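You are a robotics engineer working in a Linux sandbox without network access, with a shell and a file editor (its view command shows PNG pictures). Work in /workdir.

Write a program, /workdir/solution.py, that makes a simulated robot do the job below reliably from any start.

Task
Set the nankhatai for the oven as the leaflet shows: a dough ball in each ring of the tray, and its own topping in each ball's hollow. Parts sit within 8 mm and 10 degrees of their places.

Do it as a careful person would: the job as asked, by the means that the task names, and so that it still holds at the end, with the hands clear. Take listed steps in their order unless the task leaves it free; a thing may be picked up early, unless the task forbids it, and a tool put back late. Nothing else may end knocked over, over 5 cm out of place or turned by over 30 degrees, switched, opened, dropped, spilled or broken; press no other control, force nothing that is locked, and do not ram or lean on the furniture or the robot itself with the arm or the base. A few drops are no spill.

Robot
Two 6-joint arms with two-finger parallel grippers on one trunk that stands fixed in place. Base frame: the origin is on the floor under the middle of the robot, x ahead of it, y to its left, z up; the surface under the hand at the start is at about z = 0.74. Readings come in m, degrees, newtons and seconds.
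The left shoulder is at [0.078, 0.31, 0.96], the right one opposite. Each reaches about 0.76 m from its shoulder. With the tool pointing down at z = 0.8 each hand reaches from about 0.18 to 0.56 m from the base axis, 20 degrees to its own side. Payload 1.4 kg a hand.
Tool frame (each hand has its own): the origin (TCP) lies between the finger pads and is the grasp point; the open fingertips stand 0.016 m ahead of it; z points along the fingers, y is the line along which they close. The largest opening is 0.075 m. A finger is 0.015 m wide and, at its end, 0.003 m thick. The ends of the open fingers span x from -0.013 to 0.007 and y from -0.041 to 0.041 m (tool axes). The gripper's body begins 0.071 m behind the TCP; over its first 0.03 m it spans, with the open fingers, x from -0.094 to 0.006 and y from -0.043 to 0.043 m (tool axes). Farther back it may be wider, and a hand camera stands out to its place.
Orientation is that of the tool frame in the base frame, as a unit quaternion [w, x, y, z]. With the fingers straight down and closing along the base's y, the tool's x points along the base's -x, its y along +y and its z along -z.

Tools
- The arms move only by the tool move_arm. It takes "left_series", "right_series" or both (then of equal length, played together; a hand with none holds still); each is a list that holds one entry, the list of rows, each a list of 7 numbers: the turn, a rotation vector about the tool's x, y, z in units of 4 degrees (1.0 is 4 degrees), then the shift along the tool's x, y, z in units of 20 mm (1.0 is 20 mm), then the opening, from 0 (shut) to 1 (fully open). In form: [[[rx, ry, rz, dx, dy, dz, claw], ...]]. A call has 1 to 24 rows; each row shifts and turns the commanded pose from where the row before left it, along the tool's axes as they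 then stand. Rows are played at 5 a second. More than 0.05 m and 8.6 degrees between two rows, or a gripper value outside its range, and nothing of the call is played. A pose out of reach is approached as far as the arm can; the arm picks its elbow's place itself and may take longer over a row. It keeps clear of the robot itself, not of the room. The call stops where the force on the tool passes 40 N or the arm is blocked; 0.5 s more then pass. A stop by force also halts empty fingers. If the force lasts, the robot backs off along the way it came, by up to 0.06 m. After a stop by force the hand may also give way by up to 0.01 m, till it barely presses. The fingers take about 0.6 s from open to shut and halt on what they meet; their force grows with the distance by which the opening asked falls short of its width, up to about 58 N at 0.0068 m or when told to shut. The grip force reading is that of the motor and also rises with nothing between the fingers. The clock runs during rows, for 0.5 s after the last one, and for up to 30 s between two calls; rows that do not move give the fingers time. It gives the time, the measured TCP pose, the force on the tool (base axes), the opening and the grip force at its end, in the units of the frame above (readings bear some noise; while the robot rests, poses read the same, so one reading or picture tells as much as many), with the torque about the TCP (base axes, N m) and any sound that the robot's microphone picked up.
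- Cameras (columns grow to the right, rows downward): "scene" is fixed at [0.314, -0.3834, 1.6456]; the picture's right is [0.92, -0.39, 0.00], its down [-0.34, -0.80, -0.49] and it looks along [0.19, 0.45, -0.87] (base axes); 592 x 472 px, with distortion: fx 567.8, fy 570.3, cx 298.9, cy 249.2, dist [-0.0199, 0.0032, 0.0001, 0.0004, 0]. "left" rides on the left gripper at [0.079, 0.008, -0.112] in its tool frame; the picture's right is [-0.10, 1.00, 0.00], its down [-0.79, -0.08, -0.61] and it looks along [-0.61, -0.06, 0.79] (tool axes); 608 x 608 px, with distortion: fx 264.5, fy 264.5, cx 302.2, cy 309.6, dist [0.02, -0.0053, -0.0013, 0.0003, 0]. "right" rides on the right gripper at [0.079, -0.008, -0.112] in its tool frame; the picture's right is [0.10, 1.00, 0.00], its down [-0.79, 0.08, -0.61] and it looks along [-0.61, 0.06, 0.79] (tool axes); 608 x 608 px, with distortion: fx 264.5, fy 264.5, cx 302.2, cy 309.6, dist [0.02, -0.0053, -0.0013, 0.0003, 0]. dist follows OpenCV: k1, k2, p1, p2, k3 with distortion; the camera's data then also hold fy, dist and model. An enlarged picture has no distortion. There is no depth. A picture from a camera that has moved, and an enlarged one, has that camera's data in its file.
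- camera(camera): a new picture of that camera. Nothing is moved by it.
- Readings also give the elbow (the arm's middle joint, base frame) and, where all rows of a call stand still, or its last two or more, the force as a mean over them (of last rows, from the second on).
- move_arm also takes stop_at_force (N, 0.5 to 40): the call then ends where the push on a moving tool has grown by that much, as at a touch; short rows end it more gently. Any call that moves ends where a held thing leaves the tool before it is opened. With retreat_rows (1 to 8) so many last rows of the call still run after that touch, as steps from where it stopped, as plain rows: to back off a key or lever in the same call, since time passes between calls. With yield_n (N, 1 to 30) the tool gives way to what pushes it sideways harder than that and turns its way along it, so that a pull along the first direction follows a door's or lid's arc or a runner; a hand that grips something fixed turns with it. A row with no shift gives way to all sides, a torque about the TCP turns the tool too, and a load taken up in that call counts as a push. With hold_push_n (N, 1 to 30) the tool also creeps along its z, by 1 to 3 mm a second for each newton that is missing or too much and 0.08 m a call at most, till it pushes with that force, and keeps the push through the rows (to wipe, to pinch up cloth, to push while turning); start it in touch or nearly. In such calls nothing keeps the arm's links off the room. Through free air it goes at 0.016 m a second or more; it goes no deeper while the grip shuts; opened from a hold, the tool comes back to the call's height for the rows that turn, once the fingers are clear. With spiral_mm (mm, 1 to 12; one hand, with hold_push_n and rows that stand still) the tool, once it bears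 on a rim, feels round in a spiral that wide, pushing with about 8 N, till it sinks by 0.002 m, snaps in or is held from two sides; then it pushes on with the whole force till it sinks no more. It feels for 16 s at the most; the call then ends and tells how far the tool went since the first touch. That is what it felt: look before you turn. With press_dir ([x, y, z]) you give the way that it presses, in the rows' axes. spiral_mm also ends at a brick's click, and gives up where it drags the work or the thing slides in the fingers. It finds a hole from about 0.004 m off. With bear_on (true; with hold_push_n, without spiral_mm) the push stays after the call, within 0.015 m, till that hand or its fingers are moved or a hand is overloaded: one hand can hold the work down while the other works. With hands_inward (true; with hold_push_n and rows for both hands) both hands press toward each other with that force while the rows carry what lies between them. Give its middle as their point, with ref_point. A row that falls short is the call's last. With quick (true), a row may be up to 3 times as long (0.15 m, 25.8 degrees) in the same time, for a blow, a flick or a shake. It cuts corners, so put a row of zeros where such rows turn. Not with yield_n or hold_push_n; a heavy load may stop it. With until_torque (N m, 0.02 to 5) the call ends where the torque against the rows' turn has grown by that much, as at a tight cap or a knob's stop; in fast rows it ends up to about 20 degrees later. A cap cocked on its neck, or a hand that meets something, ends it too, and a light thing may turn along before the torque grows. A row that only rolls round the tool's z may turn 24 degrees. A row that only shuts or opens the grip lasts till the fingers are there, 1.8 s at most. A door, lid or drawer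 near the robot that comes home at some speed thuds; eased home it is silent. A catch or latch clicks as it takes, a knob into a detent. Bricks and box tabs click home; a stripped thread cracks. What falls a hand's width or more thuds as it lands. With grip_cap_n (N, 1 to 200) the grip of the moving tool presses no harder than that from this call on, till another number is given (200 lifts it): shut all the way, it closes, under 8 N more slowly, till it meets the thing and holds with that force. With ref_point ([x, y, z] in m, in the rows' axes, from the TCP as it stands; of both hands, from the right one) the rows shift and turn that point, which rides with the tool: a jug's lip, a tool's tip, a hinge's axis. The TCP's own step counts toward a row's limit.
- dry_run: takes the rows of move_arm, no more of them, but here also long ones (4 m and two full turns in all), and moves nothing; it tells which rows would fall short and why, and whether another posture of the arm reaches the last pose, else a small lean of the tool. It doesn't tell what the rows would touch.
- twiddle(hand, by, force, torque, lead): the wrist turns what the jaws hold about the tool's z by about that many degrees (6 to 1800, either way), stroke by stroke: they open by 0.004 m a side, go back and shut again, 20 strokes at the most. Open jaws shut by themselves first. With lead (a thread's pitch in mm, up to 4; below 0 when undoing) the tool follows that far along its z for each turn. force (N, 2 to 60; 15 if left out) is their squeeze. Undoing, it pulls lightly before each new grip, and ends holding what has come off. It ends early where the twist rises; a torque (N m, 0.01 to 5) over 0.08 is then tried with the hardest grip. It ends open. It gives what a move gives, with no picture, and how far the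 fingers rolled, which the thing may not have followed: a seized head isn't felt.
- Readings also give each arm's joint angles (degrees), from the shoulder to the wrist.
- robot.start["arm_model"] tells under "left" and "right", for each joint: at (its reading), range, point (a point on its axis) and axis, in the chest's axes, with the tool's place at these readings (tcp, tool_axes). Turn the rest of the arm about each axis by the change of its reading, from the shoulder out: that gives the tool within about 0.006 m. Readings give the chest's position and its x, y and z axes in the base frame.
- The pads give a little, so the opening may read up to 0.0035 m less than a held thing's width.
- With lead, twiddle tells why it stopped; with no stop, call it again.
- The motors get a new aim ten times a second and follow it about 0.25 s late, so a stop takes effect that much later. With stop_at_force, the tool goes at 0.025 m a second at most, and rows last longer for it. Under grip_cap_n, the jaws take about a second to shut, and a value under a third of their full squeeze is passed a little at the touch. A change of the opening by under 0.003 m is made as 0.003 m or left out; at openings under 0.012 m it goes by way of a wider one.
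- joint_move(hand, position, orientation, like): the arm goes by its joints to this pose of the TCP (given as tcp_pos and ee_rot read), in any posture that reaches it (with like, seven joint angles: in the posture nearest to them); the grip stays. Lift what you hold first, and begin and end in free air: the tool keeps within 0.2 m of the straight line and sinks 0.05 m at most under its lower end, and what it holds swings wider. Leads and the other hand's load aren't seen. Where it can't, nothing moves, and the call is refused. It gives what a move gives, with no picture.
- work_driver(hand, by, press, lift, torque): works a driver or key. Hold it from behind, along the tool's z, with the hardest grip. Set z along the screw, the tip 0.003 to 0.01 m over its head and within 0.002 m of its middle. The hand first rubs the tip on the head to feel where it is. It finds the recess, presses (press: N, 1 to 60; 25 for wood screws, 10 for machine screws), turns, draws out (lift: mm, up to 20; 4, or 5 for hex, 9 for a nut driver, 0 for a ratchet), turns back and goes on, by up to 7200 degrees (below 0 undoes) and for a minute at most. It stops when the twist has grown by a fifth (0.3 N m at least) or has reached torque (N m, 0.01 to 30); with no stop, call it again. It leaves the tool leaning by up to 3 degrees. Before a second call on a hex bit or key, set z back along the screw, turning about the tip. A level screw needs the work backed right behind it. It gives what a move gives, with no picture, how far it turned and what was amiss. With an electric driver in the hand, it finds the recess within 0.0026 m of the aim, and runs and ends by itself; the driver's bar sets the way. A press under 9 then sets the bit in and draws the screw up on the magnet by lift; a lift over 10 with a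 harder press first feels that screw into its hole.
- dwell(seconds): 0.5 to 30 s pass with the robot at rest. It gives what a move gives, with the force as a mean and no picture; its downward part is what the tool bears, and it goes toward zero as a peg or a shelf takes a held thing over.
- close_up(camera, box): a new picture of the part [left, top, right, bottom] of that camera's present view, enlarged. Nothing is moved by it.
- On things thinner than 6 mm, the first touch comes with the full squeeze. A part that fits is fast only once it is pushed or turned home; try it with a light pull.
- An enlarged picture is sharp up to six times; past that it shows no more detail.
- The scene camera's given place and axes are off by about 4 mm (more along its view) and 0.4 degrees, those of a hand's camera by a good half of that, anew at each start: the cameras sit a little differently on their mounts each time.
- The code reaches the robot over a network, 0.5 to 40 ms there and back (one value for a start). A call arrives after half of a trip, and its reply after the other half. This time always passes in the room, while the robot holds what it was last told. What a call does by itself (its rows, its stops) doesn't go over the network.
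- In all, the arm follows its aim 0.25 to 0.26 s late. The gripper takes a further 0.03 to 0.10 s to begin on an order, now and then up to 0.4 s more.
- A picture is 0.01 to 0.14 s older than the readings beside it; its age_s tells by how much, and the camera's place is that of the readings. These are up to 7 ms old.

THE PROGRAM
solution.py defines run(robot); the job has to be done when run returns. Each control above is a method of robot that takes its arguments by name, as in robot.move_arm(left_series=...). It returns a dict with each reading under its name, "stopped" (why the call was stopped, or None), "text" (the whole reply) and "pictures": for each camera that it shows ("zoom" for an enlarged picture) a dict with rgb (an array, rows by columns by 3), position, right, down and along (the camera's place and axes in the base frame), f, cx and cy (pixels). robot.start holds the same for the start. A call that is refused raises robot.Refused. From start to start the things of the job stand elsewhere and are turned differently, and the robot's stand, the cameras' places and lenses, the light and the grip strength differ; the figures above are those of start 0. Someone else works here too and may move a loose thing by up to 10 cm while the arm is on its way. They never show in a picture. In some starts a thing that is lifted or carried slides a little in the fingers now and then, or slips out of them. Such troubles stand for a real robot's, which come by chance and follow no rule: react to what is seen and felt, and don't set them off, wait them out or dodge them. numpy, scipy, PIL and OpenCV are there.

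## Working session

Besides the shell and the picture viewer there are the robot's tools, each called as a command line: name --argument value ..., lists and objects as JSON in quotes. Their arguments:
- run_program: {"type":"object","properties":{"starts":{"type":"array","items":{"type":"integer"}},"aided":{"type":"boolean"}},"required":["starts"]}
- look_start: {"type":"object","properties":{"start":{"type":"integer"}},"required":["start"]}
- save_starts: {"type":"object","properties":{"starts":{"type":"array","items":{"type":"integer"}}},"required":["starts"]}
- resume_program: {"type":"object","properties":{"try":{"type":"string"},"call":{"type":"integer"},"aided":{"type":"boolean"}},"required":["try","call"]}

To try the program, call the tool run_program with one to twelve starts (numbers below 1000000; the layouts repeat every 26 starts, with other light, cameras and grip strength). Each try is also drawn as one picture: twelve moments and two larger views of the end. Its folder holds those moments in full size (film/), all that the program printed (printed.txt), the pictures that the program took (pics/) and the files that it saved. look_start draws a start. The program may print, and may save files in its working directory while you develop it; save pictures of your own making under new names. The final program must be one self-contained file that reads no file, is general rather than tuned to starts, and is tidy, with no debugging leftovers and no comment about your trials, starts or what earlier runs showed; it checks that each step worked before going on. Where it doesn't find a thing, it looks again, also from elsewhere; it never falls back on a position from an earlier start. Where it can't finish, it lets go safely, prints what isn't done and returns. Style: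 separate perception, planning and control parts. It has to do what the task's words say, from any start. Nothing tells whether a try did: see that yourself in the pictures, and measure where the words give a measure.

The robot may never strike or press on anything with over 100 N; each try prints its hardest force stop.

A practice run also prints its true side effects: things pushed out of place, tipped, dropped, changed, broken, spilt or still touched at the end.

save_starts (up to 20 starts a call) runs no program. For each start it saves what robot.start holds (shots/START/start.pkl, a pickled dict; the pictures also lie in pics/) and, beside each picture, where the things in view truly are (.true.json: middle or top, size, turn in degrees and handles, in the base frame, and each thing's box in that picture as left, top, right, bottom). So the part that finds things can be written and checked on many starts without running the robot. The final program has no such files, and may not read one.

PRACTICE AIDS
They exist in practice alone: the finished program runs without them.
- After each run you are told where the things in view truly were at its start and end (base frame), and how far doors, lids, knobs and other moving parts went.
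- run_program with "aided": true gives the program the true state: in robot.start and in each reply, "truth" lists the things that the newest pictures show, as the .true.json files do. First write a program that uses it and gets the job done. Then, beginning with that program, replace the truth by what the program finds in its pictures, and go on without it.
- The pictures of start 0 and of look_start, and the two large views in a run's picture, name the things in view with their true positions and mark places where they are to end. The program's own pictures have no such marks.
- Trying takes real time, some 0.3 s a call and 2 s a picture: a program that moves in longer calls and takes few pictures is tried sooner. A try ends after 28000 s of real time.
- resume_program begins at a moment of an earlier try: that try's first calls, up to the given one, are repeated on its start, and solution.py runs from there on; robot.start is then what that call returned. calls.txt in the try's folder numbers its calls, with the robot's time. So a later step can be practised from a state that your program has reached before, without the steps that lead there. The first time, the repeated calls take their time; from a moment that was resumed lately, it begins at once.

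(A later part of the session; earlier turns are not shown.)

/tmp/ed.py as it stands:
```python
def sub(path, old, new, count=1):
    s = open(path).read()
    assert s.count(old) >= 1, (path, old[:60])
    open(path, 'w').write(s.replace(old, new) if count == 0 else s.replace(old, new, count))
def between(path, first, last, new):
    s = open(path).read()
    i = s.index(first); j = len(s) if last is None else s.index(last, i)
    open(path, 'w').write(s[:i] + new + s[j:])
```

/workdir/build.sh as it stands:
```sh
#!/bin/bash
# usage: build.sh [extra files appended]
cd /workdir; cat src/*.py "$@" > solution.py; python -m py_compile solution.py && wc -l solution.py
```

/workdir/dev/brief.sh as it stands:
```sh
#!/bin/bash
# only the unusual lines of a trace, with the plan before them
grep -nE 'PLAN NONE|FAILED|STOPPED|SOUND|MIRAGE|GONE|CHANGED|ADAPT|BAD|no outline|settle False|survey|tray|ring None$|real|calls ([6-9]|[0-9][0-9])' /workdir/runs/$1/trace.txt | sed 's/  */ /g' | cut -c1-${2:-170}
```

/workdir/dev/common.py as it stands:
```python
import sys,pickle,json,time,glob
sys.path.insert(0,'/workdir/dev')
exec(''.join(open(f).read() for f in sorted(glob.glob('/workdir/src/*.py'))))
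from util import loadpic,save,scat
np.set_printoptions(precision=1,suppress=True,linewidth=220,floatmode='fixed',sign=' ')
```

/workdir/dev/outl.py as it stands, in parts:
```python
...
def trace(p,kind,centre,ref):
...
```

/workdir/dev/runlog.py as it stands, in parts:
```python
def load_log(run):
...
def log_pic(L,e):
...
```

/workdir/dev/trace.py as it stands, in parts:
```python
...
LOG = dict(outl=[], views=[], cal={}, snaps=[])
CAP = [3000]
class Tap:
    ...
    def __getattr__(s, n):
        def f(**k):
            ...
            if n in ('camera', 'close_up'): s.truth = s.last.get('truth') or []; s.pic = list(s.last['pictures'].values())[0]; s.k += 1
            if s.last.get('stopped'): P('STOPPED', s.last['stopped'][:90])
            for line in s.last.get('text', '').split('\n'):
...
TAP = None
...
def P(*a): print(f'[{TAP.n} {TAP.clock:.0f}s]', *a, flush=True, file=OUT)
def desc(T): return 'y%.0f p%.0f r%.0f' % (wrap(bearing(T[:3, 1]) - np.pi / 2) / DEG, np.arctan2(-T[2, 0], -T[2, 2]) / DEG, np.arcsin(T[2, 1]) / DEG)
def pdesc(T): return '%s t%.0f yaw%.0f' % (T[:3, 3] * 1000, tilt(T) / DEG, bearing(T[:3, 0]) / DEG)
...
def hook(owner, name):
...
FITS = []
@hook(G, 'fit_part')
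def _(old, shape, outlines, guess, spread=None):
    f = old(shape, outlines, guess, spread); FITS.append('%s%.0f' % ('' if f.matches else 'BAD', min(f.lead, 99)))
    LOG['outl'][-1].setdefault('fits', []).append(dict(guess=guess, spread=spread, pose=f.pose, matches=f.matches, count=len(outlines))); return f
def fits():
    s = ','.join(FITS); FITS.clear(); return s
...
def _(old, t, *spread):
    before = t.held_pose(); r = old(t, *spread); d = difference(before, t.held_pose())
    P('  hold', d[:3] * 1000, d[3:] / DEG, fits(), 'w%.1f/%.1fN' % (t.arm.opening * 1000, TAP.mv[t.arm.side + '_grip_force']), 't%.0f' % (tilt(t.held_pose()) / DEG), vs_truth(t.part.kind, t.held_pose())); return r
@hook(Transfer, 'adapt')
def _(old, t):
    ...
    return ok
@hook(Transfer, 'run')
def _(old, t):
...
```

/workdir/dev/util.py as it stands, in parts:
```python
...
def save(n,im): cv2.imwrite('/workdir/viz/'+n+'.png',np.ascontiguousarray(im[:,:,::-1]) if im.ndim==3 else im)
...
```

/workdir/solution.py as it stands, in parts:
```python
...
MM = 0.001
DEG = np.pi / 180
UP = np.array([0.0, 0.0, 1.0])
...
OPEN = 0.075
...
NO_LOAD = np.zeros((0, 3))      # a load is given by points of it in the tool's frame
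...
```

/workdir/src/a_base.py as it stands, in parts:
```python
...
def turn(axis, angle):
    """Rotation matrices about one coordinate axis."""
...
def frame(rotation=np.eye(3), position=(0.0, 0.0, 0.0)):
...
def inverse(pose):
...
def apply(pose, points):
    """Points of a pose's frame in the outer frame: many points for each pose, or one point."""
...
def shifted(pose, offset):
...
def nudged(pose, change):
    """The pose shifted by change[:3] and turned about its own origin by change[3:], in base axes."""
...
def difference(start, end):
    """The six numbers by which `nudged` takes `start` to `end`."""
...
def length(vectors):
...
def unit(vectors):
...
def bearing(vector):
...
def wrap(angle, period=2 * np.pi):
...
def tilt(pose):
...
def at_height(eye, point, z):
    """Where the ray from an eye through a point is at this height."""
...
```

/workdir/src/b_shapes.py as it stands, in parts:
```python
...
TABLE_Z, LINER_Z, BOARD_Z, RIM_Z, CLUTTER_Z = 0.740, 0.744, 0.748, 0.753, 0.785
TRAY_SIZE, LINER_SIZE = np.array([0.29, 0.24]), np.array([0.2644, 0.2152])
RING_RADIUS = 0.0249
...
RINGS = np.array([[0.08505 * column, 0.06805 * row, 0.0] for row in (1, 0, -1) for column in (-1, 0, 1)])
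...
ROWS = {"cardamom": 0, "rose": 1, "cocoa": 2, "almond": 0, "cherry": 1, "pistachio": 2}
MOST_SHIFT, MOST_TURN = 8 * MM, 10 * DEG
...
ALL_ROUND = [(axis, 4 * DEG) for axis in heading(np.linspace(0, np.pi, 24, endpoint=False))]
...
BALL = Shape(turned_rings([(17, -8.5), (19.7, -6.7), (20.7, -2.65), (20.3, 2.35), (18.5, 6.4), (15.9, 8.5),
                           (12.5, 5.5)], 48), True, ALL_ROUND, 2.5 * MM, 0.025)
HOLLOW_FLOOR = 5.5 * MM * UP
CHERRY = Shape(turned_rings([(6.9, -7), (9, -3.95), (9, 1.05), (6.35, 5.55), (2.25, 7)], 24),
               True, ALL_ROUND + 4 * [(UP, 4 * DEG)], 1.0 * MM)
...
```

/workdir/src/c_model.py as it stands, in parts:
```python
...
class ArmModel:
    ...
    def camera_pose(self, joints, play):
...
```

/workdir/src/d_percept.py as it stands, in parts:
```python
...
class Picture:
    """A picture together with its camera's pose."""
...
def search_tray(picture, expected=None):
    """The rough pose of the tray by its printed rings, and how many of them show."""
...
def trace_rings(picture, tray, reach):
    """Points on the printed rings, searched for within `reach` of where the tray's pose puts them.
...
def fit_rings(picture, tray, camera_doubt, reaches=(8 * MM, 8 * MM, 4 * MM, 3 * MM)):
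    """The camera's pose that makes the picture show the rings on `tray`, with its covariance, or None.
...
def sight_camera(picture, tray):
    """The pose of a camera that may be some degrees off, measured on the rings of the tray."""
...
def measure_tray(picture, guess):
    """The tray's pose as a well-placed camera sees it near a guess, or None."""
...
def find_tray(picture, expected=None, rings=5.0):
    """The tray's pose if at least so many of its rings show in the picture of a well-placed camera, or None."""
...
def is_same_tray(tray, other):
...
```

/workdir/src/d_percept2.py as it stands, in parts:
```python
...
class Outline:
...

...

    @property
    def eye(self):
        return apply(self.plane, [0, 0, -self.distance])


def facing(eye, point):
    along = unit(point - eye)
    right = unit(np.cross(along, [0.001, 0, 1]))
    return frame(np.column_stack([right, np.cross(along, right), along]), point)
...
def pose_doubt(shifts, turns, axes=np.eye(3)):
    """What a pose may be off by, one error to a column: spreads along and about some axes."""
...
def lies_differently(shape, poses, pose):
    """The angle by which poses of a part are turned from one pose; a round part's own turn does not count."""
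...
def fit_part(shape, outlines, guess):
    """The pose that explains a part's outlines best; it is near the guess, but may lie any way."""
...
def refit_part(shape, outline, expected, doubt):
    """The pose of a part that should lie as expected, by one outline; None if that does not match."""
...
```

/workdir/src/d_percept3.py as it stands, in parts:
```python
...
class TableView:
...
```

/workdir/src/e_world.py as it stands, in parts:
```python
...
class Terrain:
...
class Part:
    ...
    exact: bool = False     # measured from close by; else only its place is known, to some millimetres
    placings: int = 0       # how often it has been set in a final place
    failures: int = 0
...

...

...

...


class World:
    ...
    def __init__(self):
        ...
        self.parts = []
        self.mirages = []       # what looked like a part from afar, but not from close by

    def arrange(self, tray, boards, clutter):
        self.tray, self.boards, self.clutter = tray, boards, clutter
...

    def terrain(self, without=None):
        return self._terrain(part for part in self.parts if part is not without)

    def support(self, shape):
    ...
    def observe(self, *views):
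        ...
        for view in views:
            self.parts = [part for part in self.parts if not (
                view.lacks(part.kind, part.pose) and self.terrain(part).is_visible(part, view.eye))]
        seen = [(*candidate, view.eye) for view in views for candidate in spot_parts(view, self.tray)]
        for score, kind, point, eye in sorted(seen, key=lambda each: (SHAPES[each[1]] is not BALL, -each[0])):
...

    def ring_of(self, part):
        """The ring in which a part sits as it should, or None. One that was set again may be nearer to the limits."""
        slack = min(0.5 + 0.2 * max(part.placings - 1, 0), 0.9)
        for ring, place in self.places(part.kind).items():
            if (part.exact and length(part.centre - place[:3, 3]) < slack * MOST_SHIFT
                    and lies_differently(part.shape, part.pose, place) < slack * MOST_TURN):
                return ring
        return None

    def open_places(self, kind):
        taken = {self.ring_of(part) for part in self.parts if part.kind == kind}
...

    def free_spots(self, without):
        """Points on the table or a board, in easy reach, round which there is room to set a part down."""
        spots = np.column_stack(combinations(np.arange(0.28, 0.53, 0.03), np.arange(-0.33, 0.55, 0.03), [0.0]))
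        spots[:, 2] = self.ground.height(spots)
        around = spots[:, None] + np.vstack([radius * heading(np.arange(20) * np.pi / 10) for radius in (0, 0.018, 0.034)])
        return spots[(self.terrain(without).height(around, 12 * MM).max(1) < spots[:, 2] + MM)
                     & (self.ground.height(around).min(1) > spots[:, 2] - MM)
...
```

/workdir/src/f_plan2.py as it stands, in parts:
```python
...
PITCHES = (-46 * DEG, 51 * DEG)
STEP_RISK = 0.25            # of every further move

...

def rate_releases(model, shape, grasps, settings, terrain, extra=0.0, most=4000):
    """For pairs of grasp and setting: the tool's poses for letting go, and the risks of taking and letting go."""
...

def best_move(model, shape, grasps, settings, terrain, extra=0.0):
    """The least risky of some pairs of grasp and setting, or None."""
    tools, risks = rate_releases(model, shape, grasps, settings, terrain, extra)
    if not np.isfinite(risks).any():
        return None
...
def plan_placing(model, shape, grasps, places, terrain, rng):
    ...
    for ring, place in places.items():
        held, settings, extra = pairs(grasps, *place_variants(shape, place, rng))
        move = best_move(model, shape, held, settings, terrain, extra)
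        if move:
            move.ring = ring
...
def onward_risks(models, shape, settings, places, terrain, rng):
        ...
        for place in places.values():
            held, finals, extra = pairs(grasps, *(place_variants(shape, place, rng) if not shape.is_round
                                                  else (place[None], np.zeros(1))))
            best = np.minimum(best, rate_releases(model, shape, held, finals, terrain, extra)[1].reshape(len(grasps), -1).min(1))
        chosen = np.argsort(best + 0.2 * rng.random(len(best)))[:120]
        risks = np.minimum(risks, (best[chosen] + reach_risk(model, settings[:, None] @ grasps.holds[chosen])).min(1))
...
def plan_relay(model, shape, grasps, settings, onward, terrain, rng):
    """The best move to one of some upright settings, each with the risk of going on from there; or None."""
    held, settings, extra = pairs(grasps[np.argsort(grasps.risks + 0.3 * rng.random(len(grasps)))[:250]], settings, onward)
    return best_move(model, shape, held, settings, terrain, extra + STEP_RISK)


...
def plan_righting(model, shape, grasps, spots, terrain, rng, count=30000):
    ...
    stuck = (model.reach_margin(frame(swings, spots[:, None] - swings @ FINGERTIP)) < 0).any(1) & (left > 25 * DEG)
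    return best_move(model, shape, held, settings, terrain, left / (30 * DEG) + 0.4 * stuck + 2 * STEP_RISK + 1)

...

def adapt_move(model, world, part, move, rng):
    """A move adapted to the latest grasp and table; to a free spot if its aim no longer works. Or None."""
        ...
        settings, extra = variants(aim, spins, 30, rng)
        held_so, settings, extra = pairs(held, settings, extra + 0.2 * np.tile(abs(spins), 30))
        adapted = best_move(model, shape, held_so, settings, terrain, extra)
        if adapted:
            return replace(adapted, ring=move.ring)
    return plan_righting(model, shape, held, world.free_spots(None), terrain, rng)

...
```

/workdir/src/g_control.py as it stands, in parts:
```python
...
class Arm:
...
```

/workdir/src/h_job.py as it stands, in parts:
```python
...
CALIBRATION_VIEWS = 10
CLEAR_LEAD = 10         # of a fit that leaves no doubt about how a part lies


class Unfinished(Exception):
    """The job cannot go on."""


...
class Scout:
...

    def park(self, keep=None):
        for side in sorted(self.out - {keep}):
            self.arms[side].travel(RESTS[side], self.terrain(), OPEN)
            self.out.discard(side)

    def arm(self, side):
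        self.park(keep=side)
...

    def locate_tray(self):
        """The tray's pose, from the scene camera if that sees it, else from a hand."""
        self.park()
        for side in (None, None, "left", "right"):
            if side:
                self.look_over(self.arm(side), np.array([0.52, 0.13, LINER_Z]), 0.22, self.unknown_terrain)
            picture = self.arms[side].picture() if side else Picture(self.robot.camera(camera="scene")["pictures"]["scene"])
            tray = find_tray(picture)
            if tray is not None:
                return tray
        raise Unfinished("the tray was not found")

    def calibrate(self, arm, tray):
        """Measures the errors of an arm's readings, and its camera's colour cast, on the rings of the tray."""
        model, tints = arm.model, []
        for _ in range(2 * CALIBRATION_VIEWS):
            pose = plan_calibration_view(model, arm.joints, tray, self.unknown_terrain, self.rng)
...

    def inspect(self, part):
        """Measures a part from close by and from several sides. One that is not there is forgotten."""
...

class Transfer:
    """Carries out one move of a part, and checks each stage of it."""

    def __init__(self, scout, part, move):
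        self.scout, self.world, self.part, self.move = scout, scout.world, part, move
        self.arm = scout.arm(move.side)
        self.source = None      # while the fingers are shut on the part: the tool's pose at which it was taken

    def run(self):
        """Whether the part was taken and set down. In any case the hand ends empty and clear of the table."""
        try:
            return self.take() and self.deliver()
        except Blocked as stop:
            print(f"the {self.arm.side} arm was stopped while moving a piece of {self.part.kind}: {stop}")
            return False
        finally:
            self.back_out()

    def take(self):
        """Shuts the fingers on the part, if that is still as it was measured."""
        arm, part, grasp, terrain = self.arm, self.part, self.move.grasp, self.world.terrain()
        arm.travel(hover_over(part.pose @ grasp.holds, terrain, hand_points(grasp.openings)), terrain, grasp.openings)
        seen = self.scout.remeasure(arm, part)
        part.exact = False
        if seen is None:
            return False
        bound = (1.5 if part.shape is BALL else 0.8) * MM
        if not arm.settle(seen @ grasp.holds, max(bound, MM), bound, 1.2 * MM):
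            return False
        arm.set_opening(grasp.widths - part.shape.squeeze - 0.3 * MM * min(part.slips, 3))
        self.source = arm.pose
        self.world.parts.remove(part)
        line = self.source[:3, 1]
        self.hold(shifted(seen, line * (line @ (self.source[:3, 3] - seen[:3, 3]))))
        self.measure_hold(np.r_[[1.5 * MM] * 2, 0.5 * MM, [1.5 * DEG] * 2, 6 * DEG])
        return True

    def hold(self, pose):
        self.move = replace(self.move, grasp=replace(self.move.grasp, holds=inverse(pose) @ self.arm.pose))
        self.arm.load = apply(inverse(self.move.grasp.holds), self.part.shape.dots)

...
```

```bash
cd /workdir && python - <<'EOF'
exec(open('/tmp/ed.py').read())
p = 'src/e_world.py'
between(p, '    placings: int', '    @property\n    def shape', '''    tries: int = 0          # how often it has been the one to move

''')
sub(p, '''        self.mirages = []       # what looked like a part from afar, but not from close by
''', '''        self.mirages = []       # what looked like a part from afar, but not from close by
        self.slips = Counter()  # for each kind, how often the fingers have lost a part of it
''')
sub(p, '''    def terrain(self, without=None):
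        return self._terrain(part for part in self.parts if part is not without)
''', '''    def terrain(self, *without):
        doubtful = [mirage for mirage in self.mirages if mirage.shape is BALL]
        return self._terrain(part for part in self.parts + doubtful if part not in without)
''')
sub(p, '''            self.parts = [part for part in self.parts if not (
                view.lacks(part.kind, part.pose) and self.terrain(part).is_visible(part, view.eye))]
''', '''            for parts in (self.parts, self.mirages):
                parts[:] = [part for part in parts if not (
                    view.lacks(part.kind, part.pose) and self.terrain(part).is_visible(part, view.eye))]
''')
between(p, '    def ring_of(', '    def open_places(', '''    def ring_of(self, part):
        """The ring in which a part sits as it should, well within the limits, or None."""
        most_shift = (0.55 if part.shape is BALL else 0.8) * MOST_SHIFT
        for ring, place in self.places(part.kind).items():
            shifts = length(part.centre - place[:3, 3]), length((part.centre - apply(self.tray, RINGS[ring]))[:2])
            if part.exact and max(shifts) < most_shift and lies_differently(part.shape, part.pose, place) < 0.8 * MOST_TURN:
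                return ring
        return None

''')
sub(p, '''    def free_spots(self, without):''', '''    def carrier(self, part):
        """The ball in a ring of the tray on which a topping lies, or None."""
        balls = (self.ball_in(ring) for ring in range(len(RINGS)) if part.shape is not BALL)
        return next((ball for ball in balls if ball and length((ball.centre - part.centre)[:2]) < 15 * MM), None)

    def crowding(self, part, point, gap):
        """The loose parts that would be within a gap of this one if it lay at a point, nearest first."""
        gaps = {other: length((other.centre - point)[:2]) - other.shape.radius - part.shape.radius for other in self.parts
                if other is not part and other.centre[2] > point[2] - part.shape.height / 2 - 4 * MM}
        return [other for other in sorted(gaps, key=gaps.get) if gaps[other] < gap and self.ring_of(other) is None]

    def free_spots(self, *without):''')
sub(p, "self.terrain(without).height(around", "self.terrain(*without).height(around")
sub(p, "np.arange(0.28, 0.53, 0.03)", "np.arange(0.3, 0.55, 0.03)")

p = 'src/f_plan2.py'
sub(p, "def rate_releases(model, shape, grasps, settings, terrain, extra=0.0, most=4000):", "def rate_releases(model, shape, terrain, grasps, settings, extra, most=4000):")
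sub(p, "def best_move(model, shape, grasps, settings, terrain, extra=0.0):", "def best_move(model, shape, terrain, grasps, settings, extra):")
sub(p, "rate_releases(model, shape, grasps, settings, terrain, extra)\n", "rate_releases(model, shape, terrain, grasps, settings, extra)\n")
sub(p, '''        held, settings, extra = pairs(grasps, *place_variants(shape, place, rng))
        move = best_move(model, shape, held, settings, terrain, extra)
''', '''        move = best_move(model, shape, terrain, *pairs(grasps, *place_variants(shape, place, rng)))
''')
sub(p, '''            held, finals, extra = pairs(grasps, *(place_variants(shape, place, rng) if not shape.is_round
                                                  else (place[None], np.zeros(1))))
            best = np.minimum(best, rate_releases(model, shape, held, finals, terrain, extra)[1].reshape(len(grasps), -1).min(1))
''', '''            finals = (place[None], np.zeros(1)) if shape.is_round else place_variants(shape, place, rng)
            rated = rate_releases(model, shape, terrain, *pairs(grasps, *finals))[1]
            best = np.minimum(best, rated.reshape(len(grasps), -1).min(1))
''')
sub(p, '''    held, settings, extra = pairs(grasps[np.argsort(grasps.risks + 0.3 * rng.random(len(grasps)))[:250]], settings, onward)
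    return best_move(model, shape, held, settings, terrain, extra + STEP_RISK)
''', '''    chosen = grasps[np.argsort(grasps.risks + 0.3 * rng.random(len(grasps)))[:250]]
    return best_move(model, shape, terrain, *pairs(chosen, settings, onward + STEP_RISK))
''')
sub(p, "best_move(model, shape, held, settings, terrain, left /", "best_move(model, shape, terrain, held, settings, left /")
sub(p, '''        held_so, settings, extra = pairs(held, settings, extra + 0.2 * np.tile(abs(spins), 30))
        adapted = best_move(model, shape, held_so, settings, terrain, extra)
''', '''        adapted = best_move(model, shape, terrain, *pairs(held, settings, extra + 0.2 * np.tile(abs(spins), 30)))
''')
sub(p, "world.free_spots(None)", "world.free_spots()")
sub(p, '''def adapt_move(''', '''def plan_twist(models, world, ball, nut, angle, rng):
    """The move that turns a ball where it lies, with a nut on it, by as much of an angle as an arm can. Or None."""
    terrain, shares = world.terrain(ball, nut), np.array([1, 0.75, 0.5, 0.3])
    proposed = propose_grasps(BALL, ball.pose, terrain, rng)
    settings = frame(turn(2, np.clip(angle, -MOST_TWIST, MOST_TWIST) * shares) @ ball.pose[:3, :3], ball.centre)
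    return least_risky(best_move(model, BALL, terrain, *pairs(within_reach(model, proposed, ball.pose), settings, 1 - shares))
                       for model in models)


def wanted_twist(tray, ball, nut):
    """The turn of its ball that sets a nut right, or else lays it across the row, where the hand takes it best."""
    off = bearing(tray[:3, 0]) - bearing(nut.pose[:3, 0])
    if ROWS[ball.kind] == ROWS[nut.kind] and tilt(nut.pose) < 6 * DEG and length((nut.centre - ball.centre)[:2]) < 5 * MM:
        return wrap(off)
    across = wrap(off + np.pi / 2, np.pi)
    return across if abs(across) > 20 * DEG else 0.0


def adapt_move(''')
sub(p, "STEP_RISK = 0.25 ", "MOST_TWIST = 60 * DEG\nSTEP_RISK = 0.25 ")

p = 'src/b_shapes.py'
sub(p, "True, ALL_ROUND, 2.5 * MM, 0.025)", "True, ALL_ROUND, 2.9 * MM, 0.035)")

p = 'src/d_percept2.py'
sub(p, '''        return apply(self.plane, [0, 0, -self.distance])
''', '''        return apply(self.plane, [0, 0, -self.distance])

    def offset(self, point):
        """How far a point is from the ray through the outline's middle."""
        return length(apply(inverse(self.plane), point)[:2])
''')

p = 'src/h_job.py'
sub(p, '''CLEAR_LEAD = 10         # of a fit that leaves no doubt about how a part lies
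''', '''CLEAR_LEAD = 10         # of a fit that leaves no doubt about how a part lies
# What a part's pose in the fingers may be off by, along and about the tool's axes.
JUST_TAKEN = (MM * np.array([0.3, 1.5, 0.3]), DEG * np.array([2, 1, 2]))
UNCHANGED = (0.2 * MM, 0.3 * DEG)
SLID = (MM * np.array([4, 0.3, 4]), DEG * np.array([1, 20, 1]))
''')
between(p, '    def park(self', '    def arm(self', '''    def park(self, keep=None):
        for side in sorted(self.out - {keep}):
            if self.arms[side].travel(RESTS[side], self.terrain(), OPEN):
                self.out.discard(side)

''')
between(p, '    def locate_tray(', '    def calibrate(', '''    def locate_tray(self):
        """The tray's pose, from the scene camera or from a hand; the hands see it better once they are calibrated."""
        for side in ("left", "right", "left", "right", None) if self.world else (None, None, "left", "right"):
            if side:
                middle = self.world.tray[:3, 3] if self.world else np.array([0.52, 0.13, LINER_Z])
                self.look_over(self.arm(side), middle, 0.22, self.unknown_terrain)
                picture = self.arms[side].picture()
            else:
                self.park()
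                picture = Picture(self.robot.camera(camera="scene")["pictures"]["scene"])
            tray = find_tray(picture)
            if tray is not None:
                return tray
        raise Unfinished("the tray was not found")

''')
between(p, '    def inspect(', 'class Transfer:', '''    def glance(self, arm):
        """Takes in what a camera sees from where it is."""
        view = arm.view()
        tray = find_tray(view.picture, self.world.tray, 2.5)
        if tray is not None and not is_same_tray(tray, self.world.tray):
            raise TrayMoved
        self.world.observe(view)

    def follow_tray(self):
        """Measures the tray anew. If it has moved, so may everything on it and next to it."""
        tray = self.locate_tray()
        if not is_same_tray(tray, self.world.tray):
            self.world.parts.clear()
            self.survey(tray)

    def look_closely(self, arm, part, earlier=()):
        """Takes the camera to where it sees a part well, from another side than the earlier ones. Whether it did."""
        pose = plan_close_look(arm.model, arm.joints, part, earlier, self.world, self.rng)
        return pose is not None and arm.travel(pose, self.terrain(), OPEN)

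    def inspect(self, part):
        """Measures a part from close by and from several sides. One that is not there is forgotten."""
        arm, outlines, ways, fit = self.arm_near(part.centre), [], [], None
        part.exact = False
        for _ in range(5):
            if not self.look_closely(arm, part, ways):
                continue
            ways.append(unit(arm.camera_pose[:3, 3] - part.centre))
            outline = arm.outline(part.kind, part.centre)
            if len(ways) == 1 or outline is None:
                self.glance(arm)
                if part not in self.world.parts:
                    return
            if outline is None:
                continue
            outlines.append(outline)
            if len(outlines) > 1:
                trial = fit_part(part.shape, outlines[-3:], part.pose)
                if trial.matches:
                    fit, eye = trial, outline.eye
                    if fit.lead > CLEAR_LEAD:
                        break
        if fit:
            self.world.record(part, fit.pose, eye)
        else:
            self.world.parts.remove(part)
            self.world.mirages.append(part)

    def remeasure(self, arm, part):
        """Where a measured part shows from the camera's present place; None if it is not as it was."""
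        outline = arm.outline(part.kind, part.centre)
        pose = outline and refit_part(part.shape, outline, part.pose, pose_doubt(1.5 * MM, 1.5 * DEG))
        if pose is None or length(pose[:3, 3] - part.centre) > 3.5 * MM or lies_differently(part.shape, pose, part.pose) > 6 * DEG:
            return None
        return frame(part.pose[:3, :3], pose[:3, 3])

    def review(self):
        """Looks once more at every part on the tray, and measures anew whatever has changed."""
        for ring in range(len(RINGS)):
            centre = apply(self.world.tray, RINGS[ring])
            parts = [part for part in self.world.parts if length((part.centre - centre)[:2]) < RING_RADIUS]
            if parts:
                arm = self.arm_near(centre)
                self.look_closely(arm, max(parts, key=lambda part: part.centre[2]))
                self.glance(arm)
                for part in [part for part in parts if not part.exact or self.remeasure(arm, part) is None]:
                    if part in self.world.parts:
                        self.inspect(part)


''')
between(p, 'class Transfer:', None, '''class Transfer:
    """Carries out one move of a part, and checks each stage of it."""

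    def __init__(self, scout, part, move):
        self.scout, self.world, self.part, self.move = scout, scout.world, part, move
        self.arm = scout.arm(move.side)
        self.source = None      # while the fingers are shut on the part: the tool's pose at which it was taken

    def run(self):
        """Whether the part was taken and set down. In any case the hand ends empty and clear of the table."""
        try:
            return self.take() and self.deliver()
        finally:
            self.back_out()

    def take(self):
        """Shuts the fingers on the part, if that is still as it was measured."""
        arm, part, grasp, terrain = self.arm, self.part, self.move.grasp, self.world.terrain()
        hover = hover_over(part.pose @ grasp.holds, terrain, hand_points(grasp.openings))
        seen = self.scout.remeasure(arm, part) if arm.travel(hover, terrain, grasp.openings) else None
        part.exact = False
        bound = (1.5 if part.shape is BALL else 0.8) * MM
        if seen is None or not arm.settle(seen @ grasp.holds, max(bound, MM), bound, 1.2 * MM):
            return False
        arm.set_opening(grasp.widths - part.shape.squeeze - 0.2 * MM * min(self.world.slips[part.kind], 2))
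        if not part.shape.is_round and arm.grip_force < 0.5:
            arm.set_opening(grasp.openings)
            return False
        self.source = arm.pose
        self.world.parts.remove(part)
        line = self.source[:3, 1]
        self.hold(shifted(seen, line * (line @ (self.source[:3, 3] - seen[:3, 3]))))
        self.measure_hold(JUST_TAKEN)
        return True

    def hold(self, pose):
        self.move = replace(self.move, grasp=replace(self.move.grasp, holds=inverse(pose) @ self.arm.pose))
        self.arm.load = apply(inverse(self.move.grasp.holds), self.part.shape.dots)

    def held_pose(self):
        return self.arm.pose @ inverse(self.move.grasp.holds)

    def measure_hold(self, spreads=UNCHANGED):
        """Whether the part is in the fingers. Measures how it sits there: nearly as expected, or else slid."""
        arm, shape, expected = self.arm, self.part.shape, self.held_pose()
        outline = arm.outline(self.part.kind, expected[:3, 3])
        if outline and shape is CHERRY:     # between the fingers its rim is too faint to be measured
            return outline.offset(expected[:3, 3]) < 6 * MM
        for trial in (spreads, SLID) if outline else ():
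            pose = refit_part(shape, outline, expected, pose_doubt(*trial, arm.pose[:3, :3]))
            if pose is not None:
                self.hold(pose)
                return True
        return arm.grip_force > 1.5

    def deliver(self):
        """Carries the part to its setting, sees that both are as expected, and lets go."""
        arm, world = self.arm, self.world
        for _ in range(4):
            arm.rise(world.terrain())
            self.scout.look_over(arm, self.move.setting[:3, 3], 0.06, world.terrain())
            if not self.check():
                return False
            terrain = world.terrain()
            arm.travel(hover_over(self.move.release, terrain, hand_points(arm.opening, arm.load)), terrain)
            if not self.check():
                return False
            off = difference(arm.pose, self.move.release)
            if length(off[:2]) < 15 * MM and length(off[3:]) < 15 * DEG and self.set_down():
                return True
        return False

    def check(self):
        """Looks at the table and the fingers and adapts the move to both. Whether it can go on."""
        self.scout.glance(self.arm)
        move = self.measure_hold() and adapt_move(self.arm.model, self.world, self.part, self.move, self.scout.rng)
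        self.move = move or self.move
        return bool(move)

    def set_down(self):
        """Lowers the part the last of the way and lets go, if it gets to its setting."""
        sideways = 3 * MM if self.move.ring is None else 1.5 * MM if self.part.shape is BALL else MM
        arrived = self.arm.settle(self.move.release, sideways, 1.2 * MM, DROP)
        if arrived:
            self.let_go(self.held_pose())
        return arrived

    def let_go(self, pose):
        """Opens the fingers; the part is expected at this pose."""
        self.part.pose = pose
        self.world.parts.append(self.part)
        self.source, self.arm.load = None, NO_LOAD
        self.arm.set_opening(max(self.arm.opening, self.move.grasp.widths) + 2 * RELEASE_GAP)

    def back_out(self):
        """Puts a part that is still held back where it was, and lifts the open hand."""
        arm, terrain = self.arm, self.world.terrain()
        if self.source is not None:
            arm.rise(terrain)
            if self.measure_hold():
                arm.travel(hover_over(self.source, terrain, hand_points(arm.opening, arm.load)), terrain)
                arm.settle(shifted(self.source, DROP * UP), 1.5 * MM, 1.2 * MM, DROP)
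            else:
                self.world.slips[self.part.kind] += 1
            self.let_go(self.part.pose)
        arm.rise(self.world.terrain())


class Twist(Transfer):
    """Turns a ball just clear of the liner, so that the nut on it stays put."""

    def deliver(self):
        self.move.release = shifted(self.move.setting @ self.move.grasp.holds, DROP * UP)
        return any(self.set_down() for _ in range(3))


class Job:
    def __init__(self, robot):
        self.scout = Scout(robot)

    @property
    def world(self):
        return self.scout.world

    def run(self):
        """Goes through the leaflet's steps and looks at the result, until nothing is missing or nothing more can be done."""
        self.scout.prepare()
        for _ in range(4):
            for _ in range(8):
                try:
                    for kind in ROWS:
                        self.fill_row(kind)
                    self.scout.review()
                    break
                except TrayMoved:
                    self.scout.follow_tray()
            if not self.missing():
                return

    def missing(self):
        """How many parts of each kind are not in their places."""
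        placed = Counter(part.kind for part in self.world.parts if self.world.ring_of(part) is not None) if self.world else Counter()
        return Counter(dict.fromkeys(ROWS, 3)) - placed

    def fill_row(self, kind):
        """Does one step of the leaflet."""
        world, searches = self.world, 0
        for part in world.parts:
            part.tries = 0
        for _ in range(60):
            places = world.open_places(kind)
            loose = [part for part in world.parts if part.kind == kind and part.tries < 9 and world.ring_of(part) is None]
            if not places or (not loose and searches == 2):
                return
            if not loose:
                self.scout.survey(world.tray, wide=searches > 0)
                searches += 1
                continue
            part = min(loose, key=lambda part: (part.tries // 5, not part.exact, -min(part.score, 0.9), part.centre[0]))
            if part.exact:
                self.advance(part, places)
            else:
                self.scout.inspect(part)

    def advance(self, part, places):
        """Takes a part one move nearer to one of these places, or clears the way for that."""
        world, part.tries = self.world, part.tries + 1
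        blockers = {ring: world.crowding(part, place[:3, 3], 4 * MM) for ring, place in places.items()}
        free = {ring: place for ring, place in places.items() if not blockers[ring]}
        if not free:
            return self.clear_away(blockers[min(blockers)][0])
        move, ball = self.plan(plan_move, part, free), world.carrier(part)
        if ball and not part.shape.is_round and (move is None or move.ring is None or move.grasp.risks > 0.6):
            angle = wanted_twist(world.tray, ball, part)
            twist = self.plan(plan_twist, ball, part, angle) if angle else None
            if twist:
                return self.twist(ball, part, twist)
        if move:
            return self.transfer(part, move)
        neighbours = world.crowding(part, part.centre, 40 * MM)
        return self.clear_away(neighbours[part.tries // 3 % len(neighbours)]) if neighbours else self.scout.inspect(part)

    def plan(self, planner, *arguments):
        return planner([arm.model for arm in self.scout.arms.values()], self.world, *arguments, self.scout.rng)

    def transfer(self, part, move):
        Transfer(self.scout, part, move).run()
        if part in self.world.parts:
            self.scout.inspect(part)

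    def twist(self, ball, nut, move):
        nut.exact = False
        Twist(self.scout, ball, move).run()
        for part in (ball, nut):
            if part in self.world.parts:
                self.scout.inspect(part)

    def clear_away(self, part):
        """Sets a part that is in the way down on a free spot, once it has been seen from close by."""
        move = self.plan(plan_move, part, {}) if part.exact else None
        if move:
            self.transfer(part, move)
        else:
            self.scout.inspect(part)


def run(robot):
    job = Job(robot)
    try:
        job.run()
    except (Unfinished, robot.Refused) as reason:
        print(f"stopped early: {reason}")
    job.scout.park()
    missing = ", ".join(f"{count} {kind}" for kind, count in job.missing().items())
    print(f"not in place: {missing}" if missing else "all parts are in place")
''')

p = 'dev/trace.py'
sub(p, '''def _(old, shape, outlines, guess, spread=None):
    f = old(shape, outlines, guess, spread); FITS.append('%s%.0f' % ('' if f.matches else 'BAD', min(f.lead, 99)))
    LOG['outl'][-1].setdefault('fits', []).append(dict(guess=guess, spread=spread, pose=f.pose, matches=f.matches, count=len(outlines))); return f
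''', '''def _(old, shape, outlines, guess):
    f = old(shape, outlines, guess); FITS.append('%s%.0f' % ('' if f.matches else 'BAD', min(f.lead, 99)))
    LOG['outl'][-1].setdefault('fits', []).append(dict(guess=guess, pose=f.pose, matches=f.matches, count=len(outlines))); return f
@hook(G, 'refit_part')
def _(old, shape, outline, guess, doubt):
    T = old(shape, outline, guess, doubt); FITS.append('BAD' if T is None else 'ok')
    LOG['outl'][-1].setdefault('fits', []).append(dict(guess=guess, doubt=doubt, pose=guess if T is None else T, matches=T is not None, count=1)); return T
''')
between(p, "@hook(Transfer, 'adapt')", "@hook(Transfer, 'run')", '''@hook(G, 'adapt_move')
def _(old, model, world, part, move, rng):
    new = old(model, world, part, move, rng)
    if not new or new.ring != move.ring or length(new.setting[:3, 3] - move.setting[:3, 3]) > 0.01: P('  ADAPT', move.ring, '->', new and (new.ring, pdesc(new.setting)))
    return new
@hook(G, 'plan_twist')
def _(old, models, world, ball, nut, angle, rng):
    mv = old(models, world, ball, nut, angle, rng); P('TWIST %.0f' % (angle / DEG), mv and (mv.side, desc(ball.pose @ mv.grasp.holds), desc(mv.release), 'risk %.2f' % mv.risk)); return mv
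@hook(Job, 'clear_away')
def _(old, j, part): P('CLEAR', part.kind, part.centre * 1000, part.exact); return old(j, part)
@hook(Scout, 'review')
def _(old, s): P('REVIEW'); return old(s)
@hook(G, 'is_same_tray')
def _(old, a, b):
    ok = old(a, b); LOG.setdefault('trays', []).append((TAP.n, difference(b, a)))
    if not ok: P('TRAY MOVED', difference(b, a)[:2] * 1000, difference(b, a)[5] / DEG)
    return ok
''')
sub(p, "P('  hold', d[:3]", "P('  hold' if r else '  hold LOST', d[:3]")
sub(p, "P('STOPPED', s.last['stopped'][:90])", "P('slip stop' if 'left the tool' in s.last['stopped'] else 'STOPPED ' + s.last['stopped'][:120])")
sub('dev/brief.sh', "|real|", "|real|TWIST|CLEAR|TRAY|LOST|REVIEW|")
EOF
cd dev && cat > t_trayv.py <<'EOF'
exec(open('common.py').read());exec(open('runlog.py').read())
for run in sys.argv[1:]:
    L=load_log(run);tray=L['table'][0];out=[]
    for e in L['views'][10:]:
        pic=log_pic(L,e);t0=time.process_time();g,c=search_tray(pic,tray);T=measure_tray(pic,g) if c>=2.5 else None
        if T is not None:
            d=difference(tray,T);d[5]=wrap(d[5],np.pi);out.append((e['n'],c,length(d[:2])*1000,d[5]/DEG,e['pose'][2,3],time.process_time()-t0))
    o=np.array(out);print(run,len(L['views'])-10,len(o),'shift pct',np.percentile(o[:,2],[50,90,100]),'turn',np.percentile(abs(o[:,3]),[50,90,100]),'t %.2f'%o[:,5].mean())
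    print(' late counts',o[o[:,0]>350,1]);print(o[(o[:,2]>2.5)|(abs(o[:,3])>1.2)])
EOF
time python t_trayv.py 021_start6 021_start18 021_start1 021_start2
```

```text
021_start6 74 25 shift pct [ 0.4  0.8  1.3] turn [ 0.0  0.1  0.1] t 0.26
 late counts [ 7.6  8.6  9.0]
[]
021_start18 79 31 shift pct [ 0.4  1.3  2.6] turn [ 0.0  0.1  0.1] t 0.32
 late counts [ 8.2  9.0  8.4]
[[163.0   5.8   2.6  -0.1   0.9   0.2]]
021_start1 39 24 shift pct [ 0.8  2.1  2.6] turn [ 0.1  0.1  0.2] t 0.18
 late counts []
[[130.0   6.0   2.6  -0.0   0.9   0.2]]
021_start2 239 50 shift pct [ 0.4  0.9  1.6] turn [ 0.0  0.1  0.1] t 0.30
 late counts [ 7.8  8.7  7.1  7.5  8.0  4.6  8.8  8.4  7.0  8.2  7.3  8.0  9.0  8.2  7.0  8.9  8.7]
[]
real	1m55.780s
user	1m49.408s
sys	0m8.513s
```

```bash
cd /workdir/dev && cat > t_tmp.py <<'EOF'
exec(open('common.py').read());exec(open('runlog.py').read())
ims=[]
for run in ('021_start6','021_start1'):
    L=load_log(run);tray=L['table'][0];V=[e for e in L['views'][10:] if e['n']>330 and inside_plate(tray,TRAY_SIZE+0.1,at_height(e['pose'][:3,3],apply(e['pose'],UP),LINER_Z))>0]
    for e in V[:14]:
        pic=log_pic(L,e);g,c=search_tray(pic,tray);d=difference(tray,g)
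        print(e['n'],'%.1f'%c,d[:2]*1000,[len(trace_rings(pic,tray,r*MM)[0]) for r in (8,4,3)],e['pose'][2,3])
    ims+=[log_pic(L,e).rgb for e in V[2:4]]
save('a',np.hstack([cv2.resize(i,(400,400),interpolation=cv2.INTER_AREA) for i in ims]).astype(np.uint8))
EOF
python t_tmp.py
```

```text
332 4.7 [ 1.5  2.2] [6, 28, 50] 0.9341751644734151
361 7.2 [-0.5  0.2] [39, 44, 50] 0.9280607804205682
372 7.4 [ 1.5  0.2] [44, 44, 41] 0.9167341157860892
381 2.9 [ 5.5  6.2] [1, 8, 22] 0.8983056025069082
407 4.2 [-0.5  0.2] [5, 6, 11] 0.8929617581392784
420 7.6 [-0.5  2.2] [69, 72, 80] 0.9722914659421118
431 7.3 [ 1.5 -1.8] [27, 43, 56] 0.8705604078402968
437 0.9 [ 29.5 -37.8] [0, 3, 1] 0.9047007907400886
450 2.2 [-2.5 18.2] [0, 1, 5] 0.956687601196613
476 8.6 [-0.5  0.2] [68, 79, 99] 0.9917997954262612
488 8.3 [-0.5  0.2] [46, 64, 53] 0.9710556435227194
494 1.7 [  7.5 -37.8] [0, 0, 1] 0.8773810560612744
505 7.7 [-0.5 -1.8] [47, 60, 66] 1.0276952933757857
517 6.9 [-0.5  0.2] [25, 28, 33] 0.9204236408797393
```

View /workdir/viz/a.png

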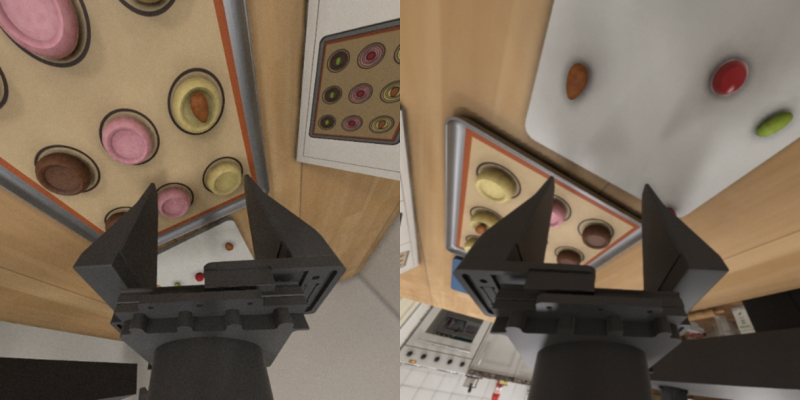

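```bash
cd /workdir && python - <<'EOF'
exec(open('/tmp/ed.py').read())
p = 'src/d_percept.py'
between(p, 'def fit_rings(', 'def sight_camera(', '''def fit_rings(picture, tray, camera_doubt):
    """The camera's pose that makes the picture show the rings on `tray`, with its covariance, or None.

    `camera_doubt` gives six spreads by which the picture's own pose may be off.
    """
    given, change = picture.pose, np.zeros(6)
    centres = apply(tray, RINGS)
    for reach in MM * np.array([8, 8, 4, 3, 3]):
        picture.pose = nudged(given, change * camera_doubt)
        rays, numbers, scale = trace_rings(picture, tray, reach)
        picture.pose = given

        def misfit(trial):
            camera = nudged(given, trial * camera_doubt)
            way = rays @ camera[:3, :3].T
            points = camera[:3, 3] + way * ((LINER_Z - camera[2, 3]) / way[:, 2:])
            return np.r_[(length(points - centres[numbers]) - RING_RADIUS) * scale / 0.4, trial]

        fit = least_squares(misfit, change, loss="soft_l1")
        if len(rays) >= 25:     # balls in the rings leave few points with bare liner far to both sides
            change = fit.x
    if len(rays) < 40 or np.median(abs(fit.fun)) > 0.8 or (np.bincount(numbers) >= 6).sum() < 3:
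        return None
    return nudged(given, change * camera_doubt), np.linalg.inv(fit.jac.T @ fit.jac) * np.outer(camera_doubt, camera_doubt)


''')
EOF
cd dev; time python t_trayv.py 021_start6 021_start18 021_start1 021_start2
```

```text
021_start6 74 37 shift pct [ 0.4  1.3  1.8] turn [ 0.0  0.1  0.1] t 0.26
 late counts [ 7.2  5.4  7.6  7.3  8.6  8.3  7.7  9.0  8.5  9.0]
[]
021_start18 79 43 shift pct [ 0.4  1.3  2.6] turn [ 0.0  0.1  0.1] t 0.36
 late counts [ 8.2  6.5  8.4  9.0  6.0  4.8  8.4  7.1  7.9  8.3  7.7  5.7  6.9]
[[163.0   5.8   2.6  -0.1   0.9   0.2]]
021_start1 39 27 shift pct [ 0.8  2.0  2.6] turn [ 0.0  0.1  0.2] t 0.42
 late counts []
[[130.0   6.0   2.6  -0.0   0.9   0.5]]
021_start2 239 68 shift pct [ 0.4  1.2  2.4] turn [ 0.0  0.1  0.1] t 0.38
 late counts [ 7.8  8.7  7.1  7.5  8.0  4.6  8.8  4.9  7.9  8.0  8.4  7.0  8.2  8.4  7.9  8.5  7.3  8.0  9.0  8.2  5.7  4.3  6.5  3.5  7.0  7.5  7.2  8.9  8.7  3.2  3.8]
[]
real	2m16.941s
user	2m10.425s
sys	0m9.015s
```

```bash
cd /workdir && sed -i 's/CAP = \[3000\]/CAP = [3600]/' dev/trace.py && ./build.sh dev/trace.py && python -m pyflakes solution.py 2>&1 | head
```

```text
2160 solution.py
python3.13: No module named pyflakes
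```

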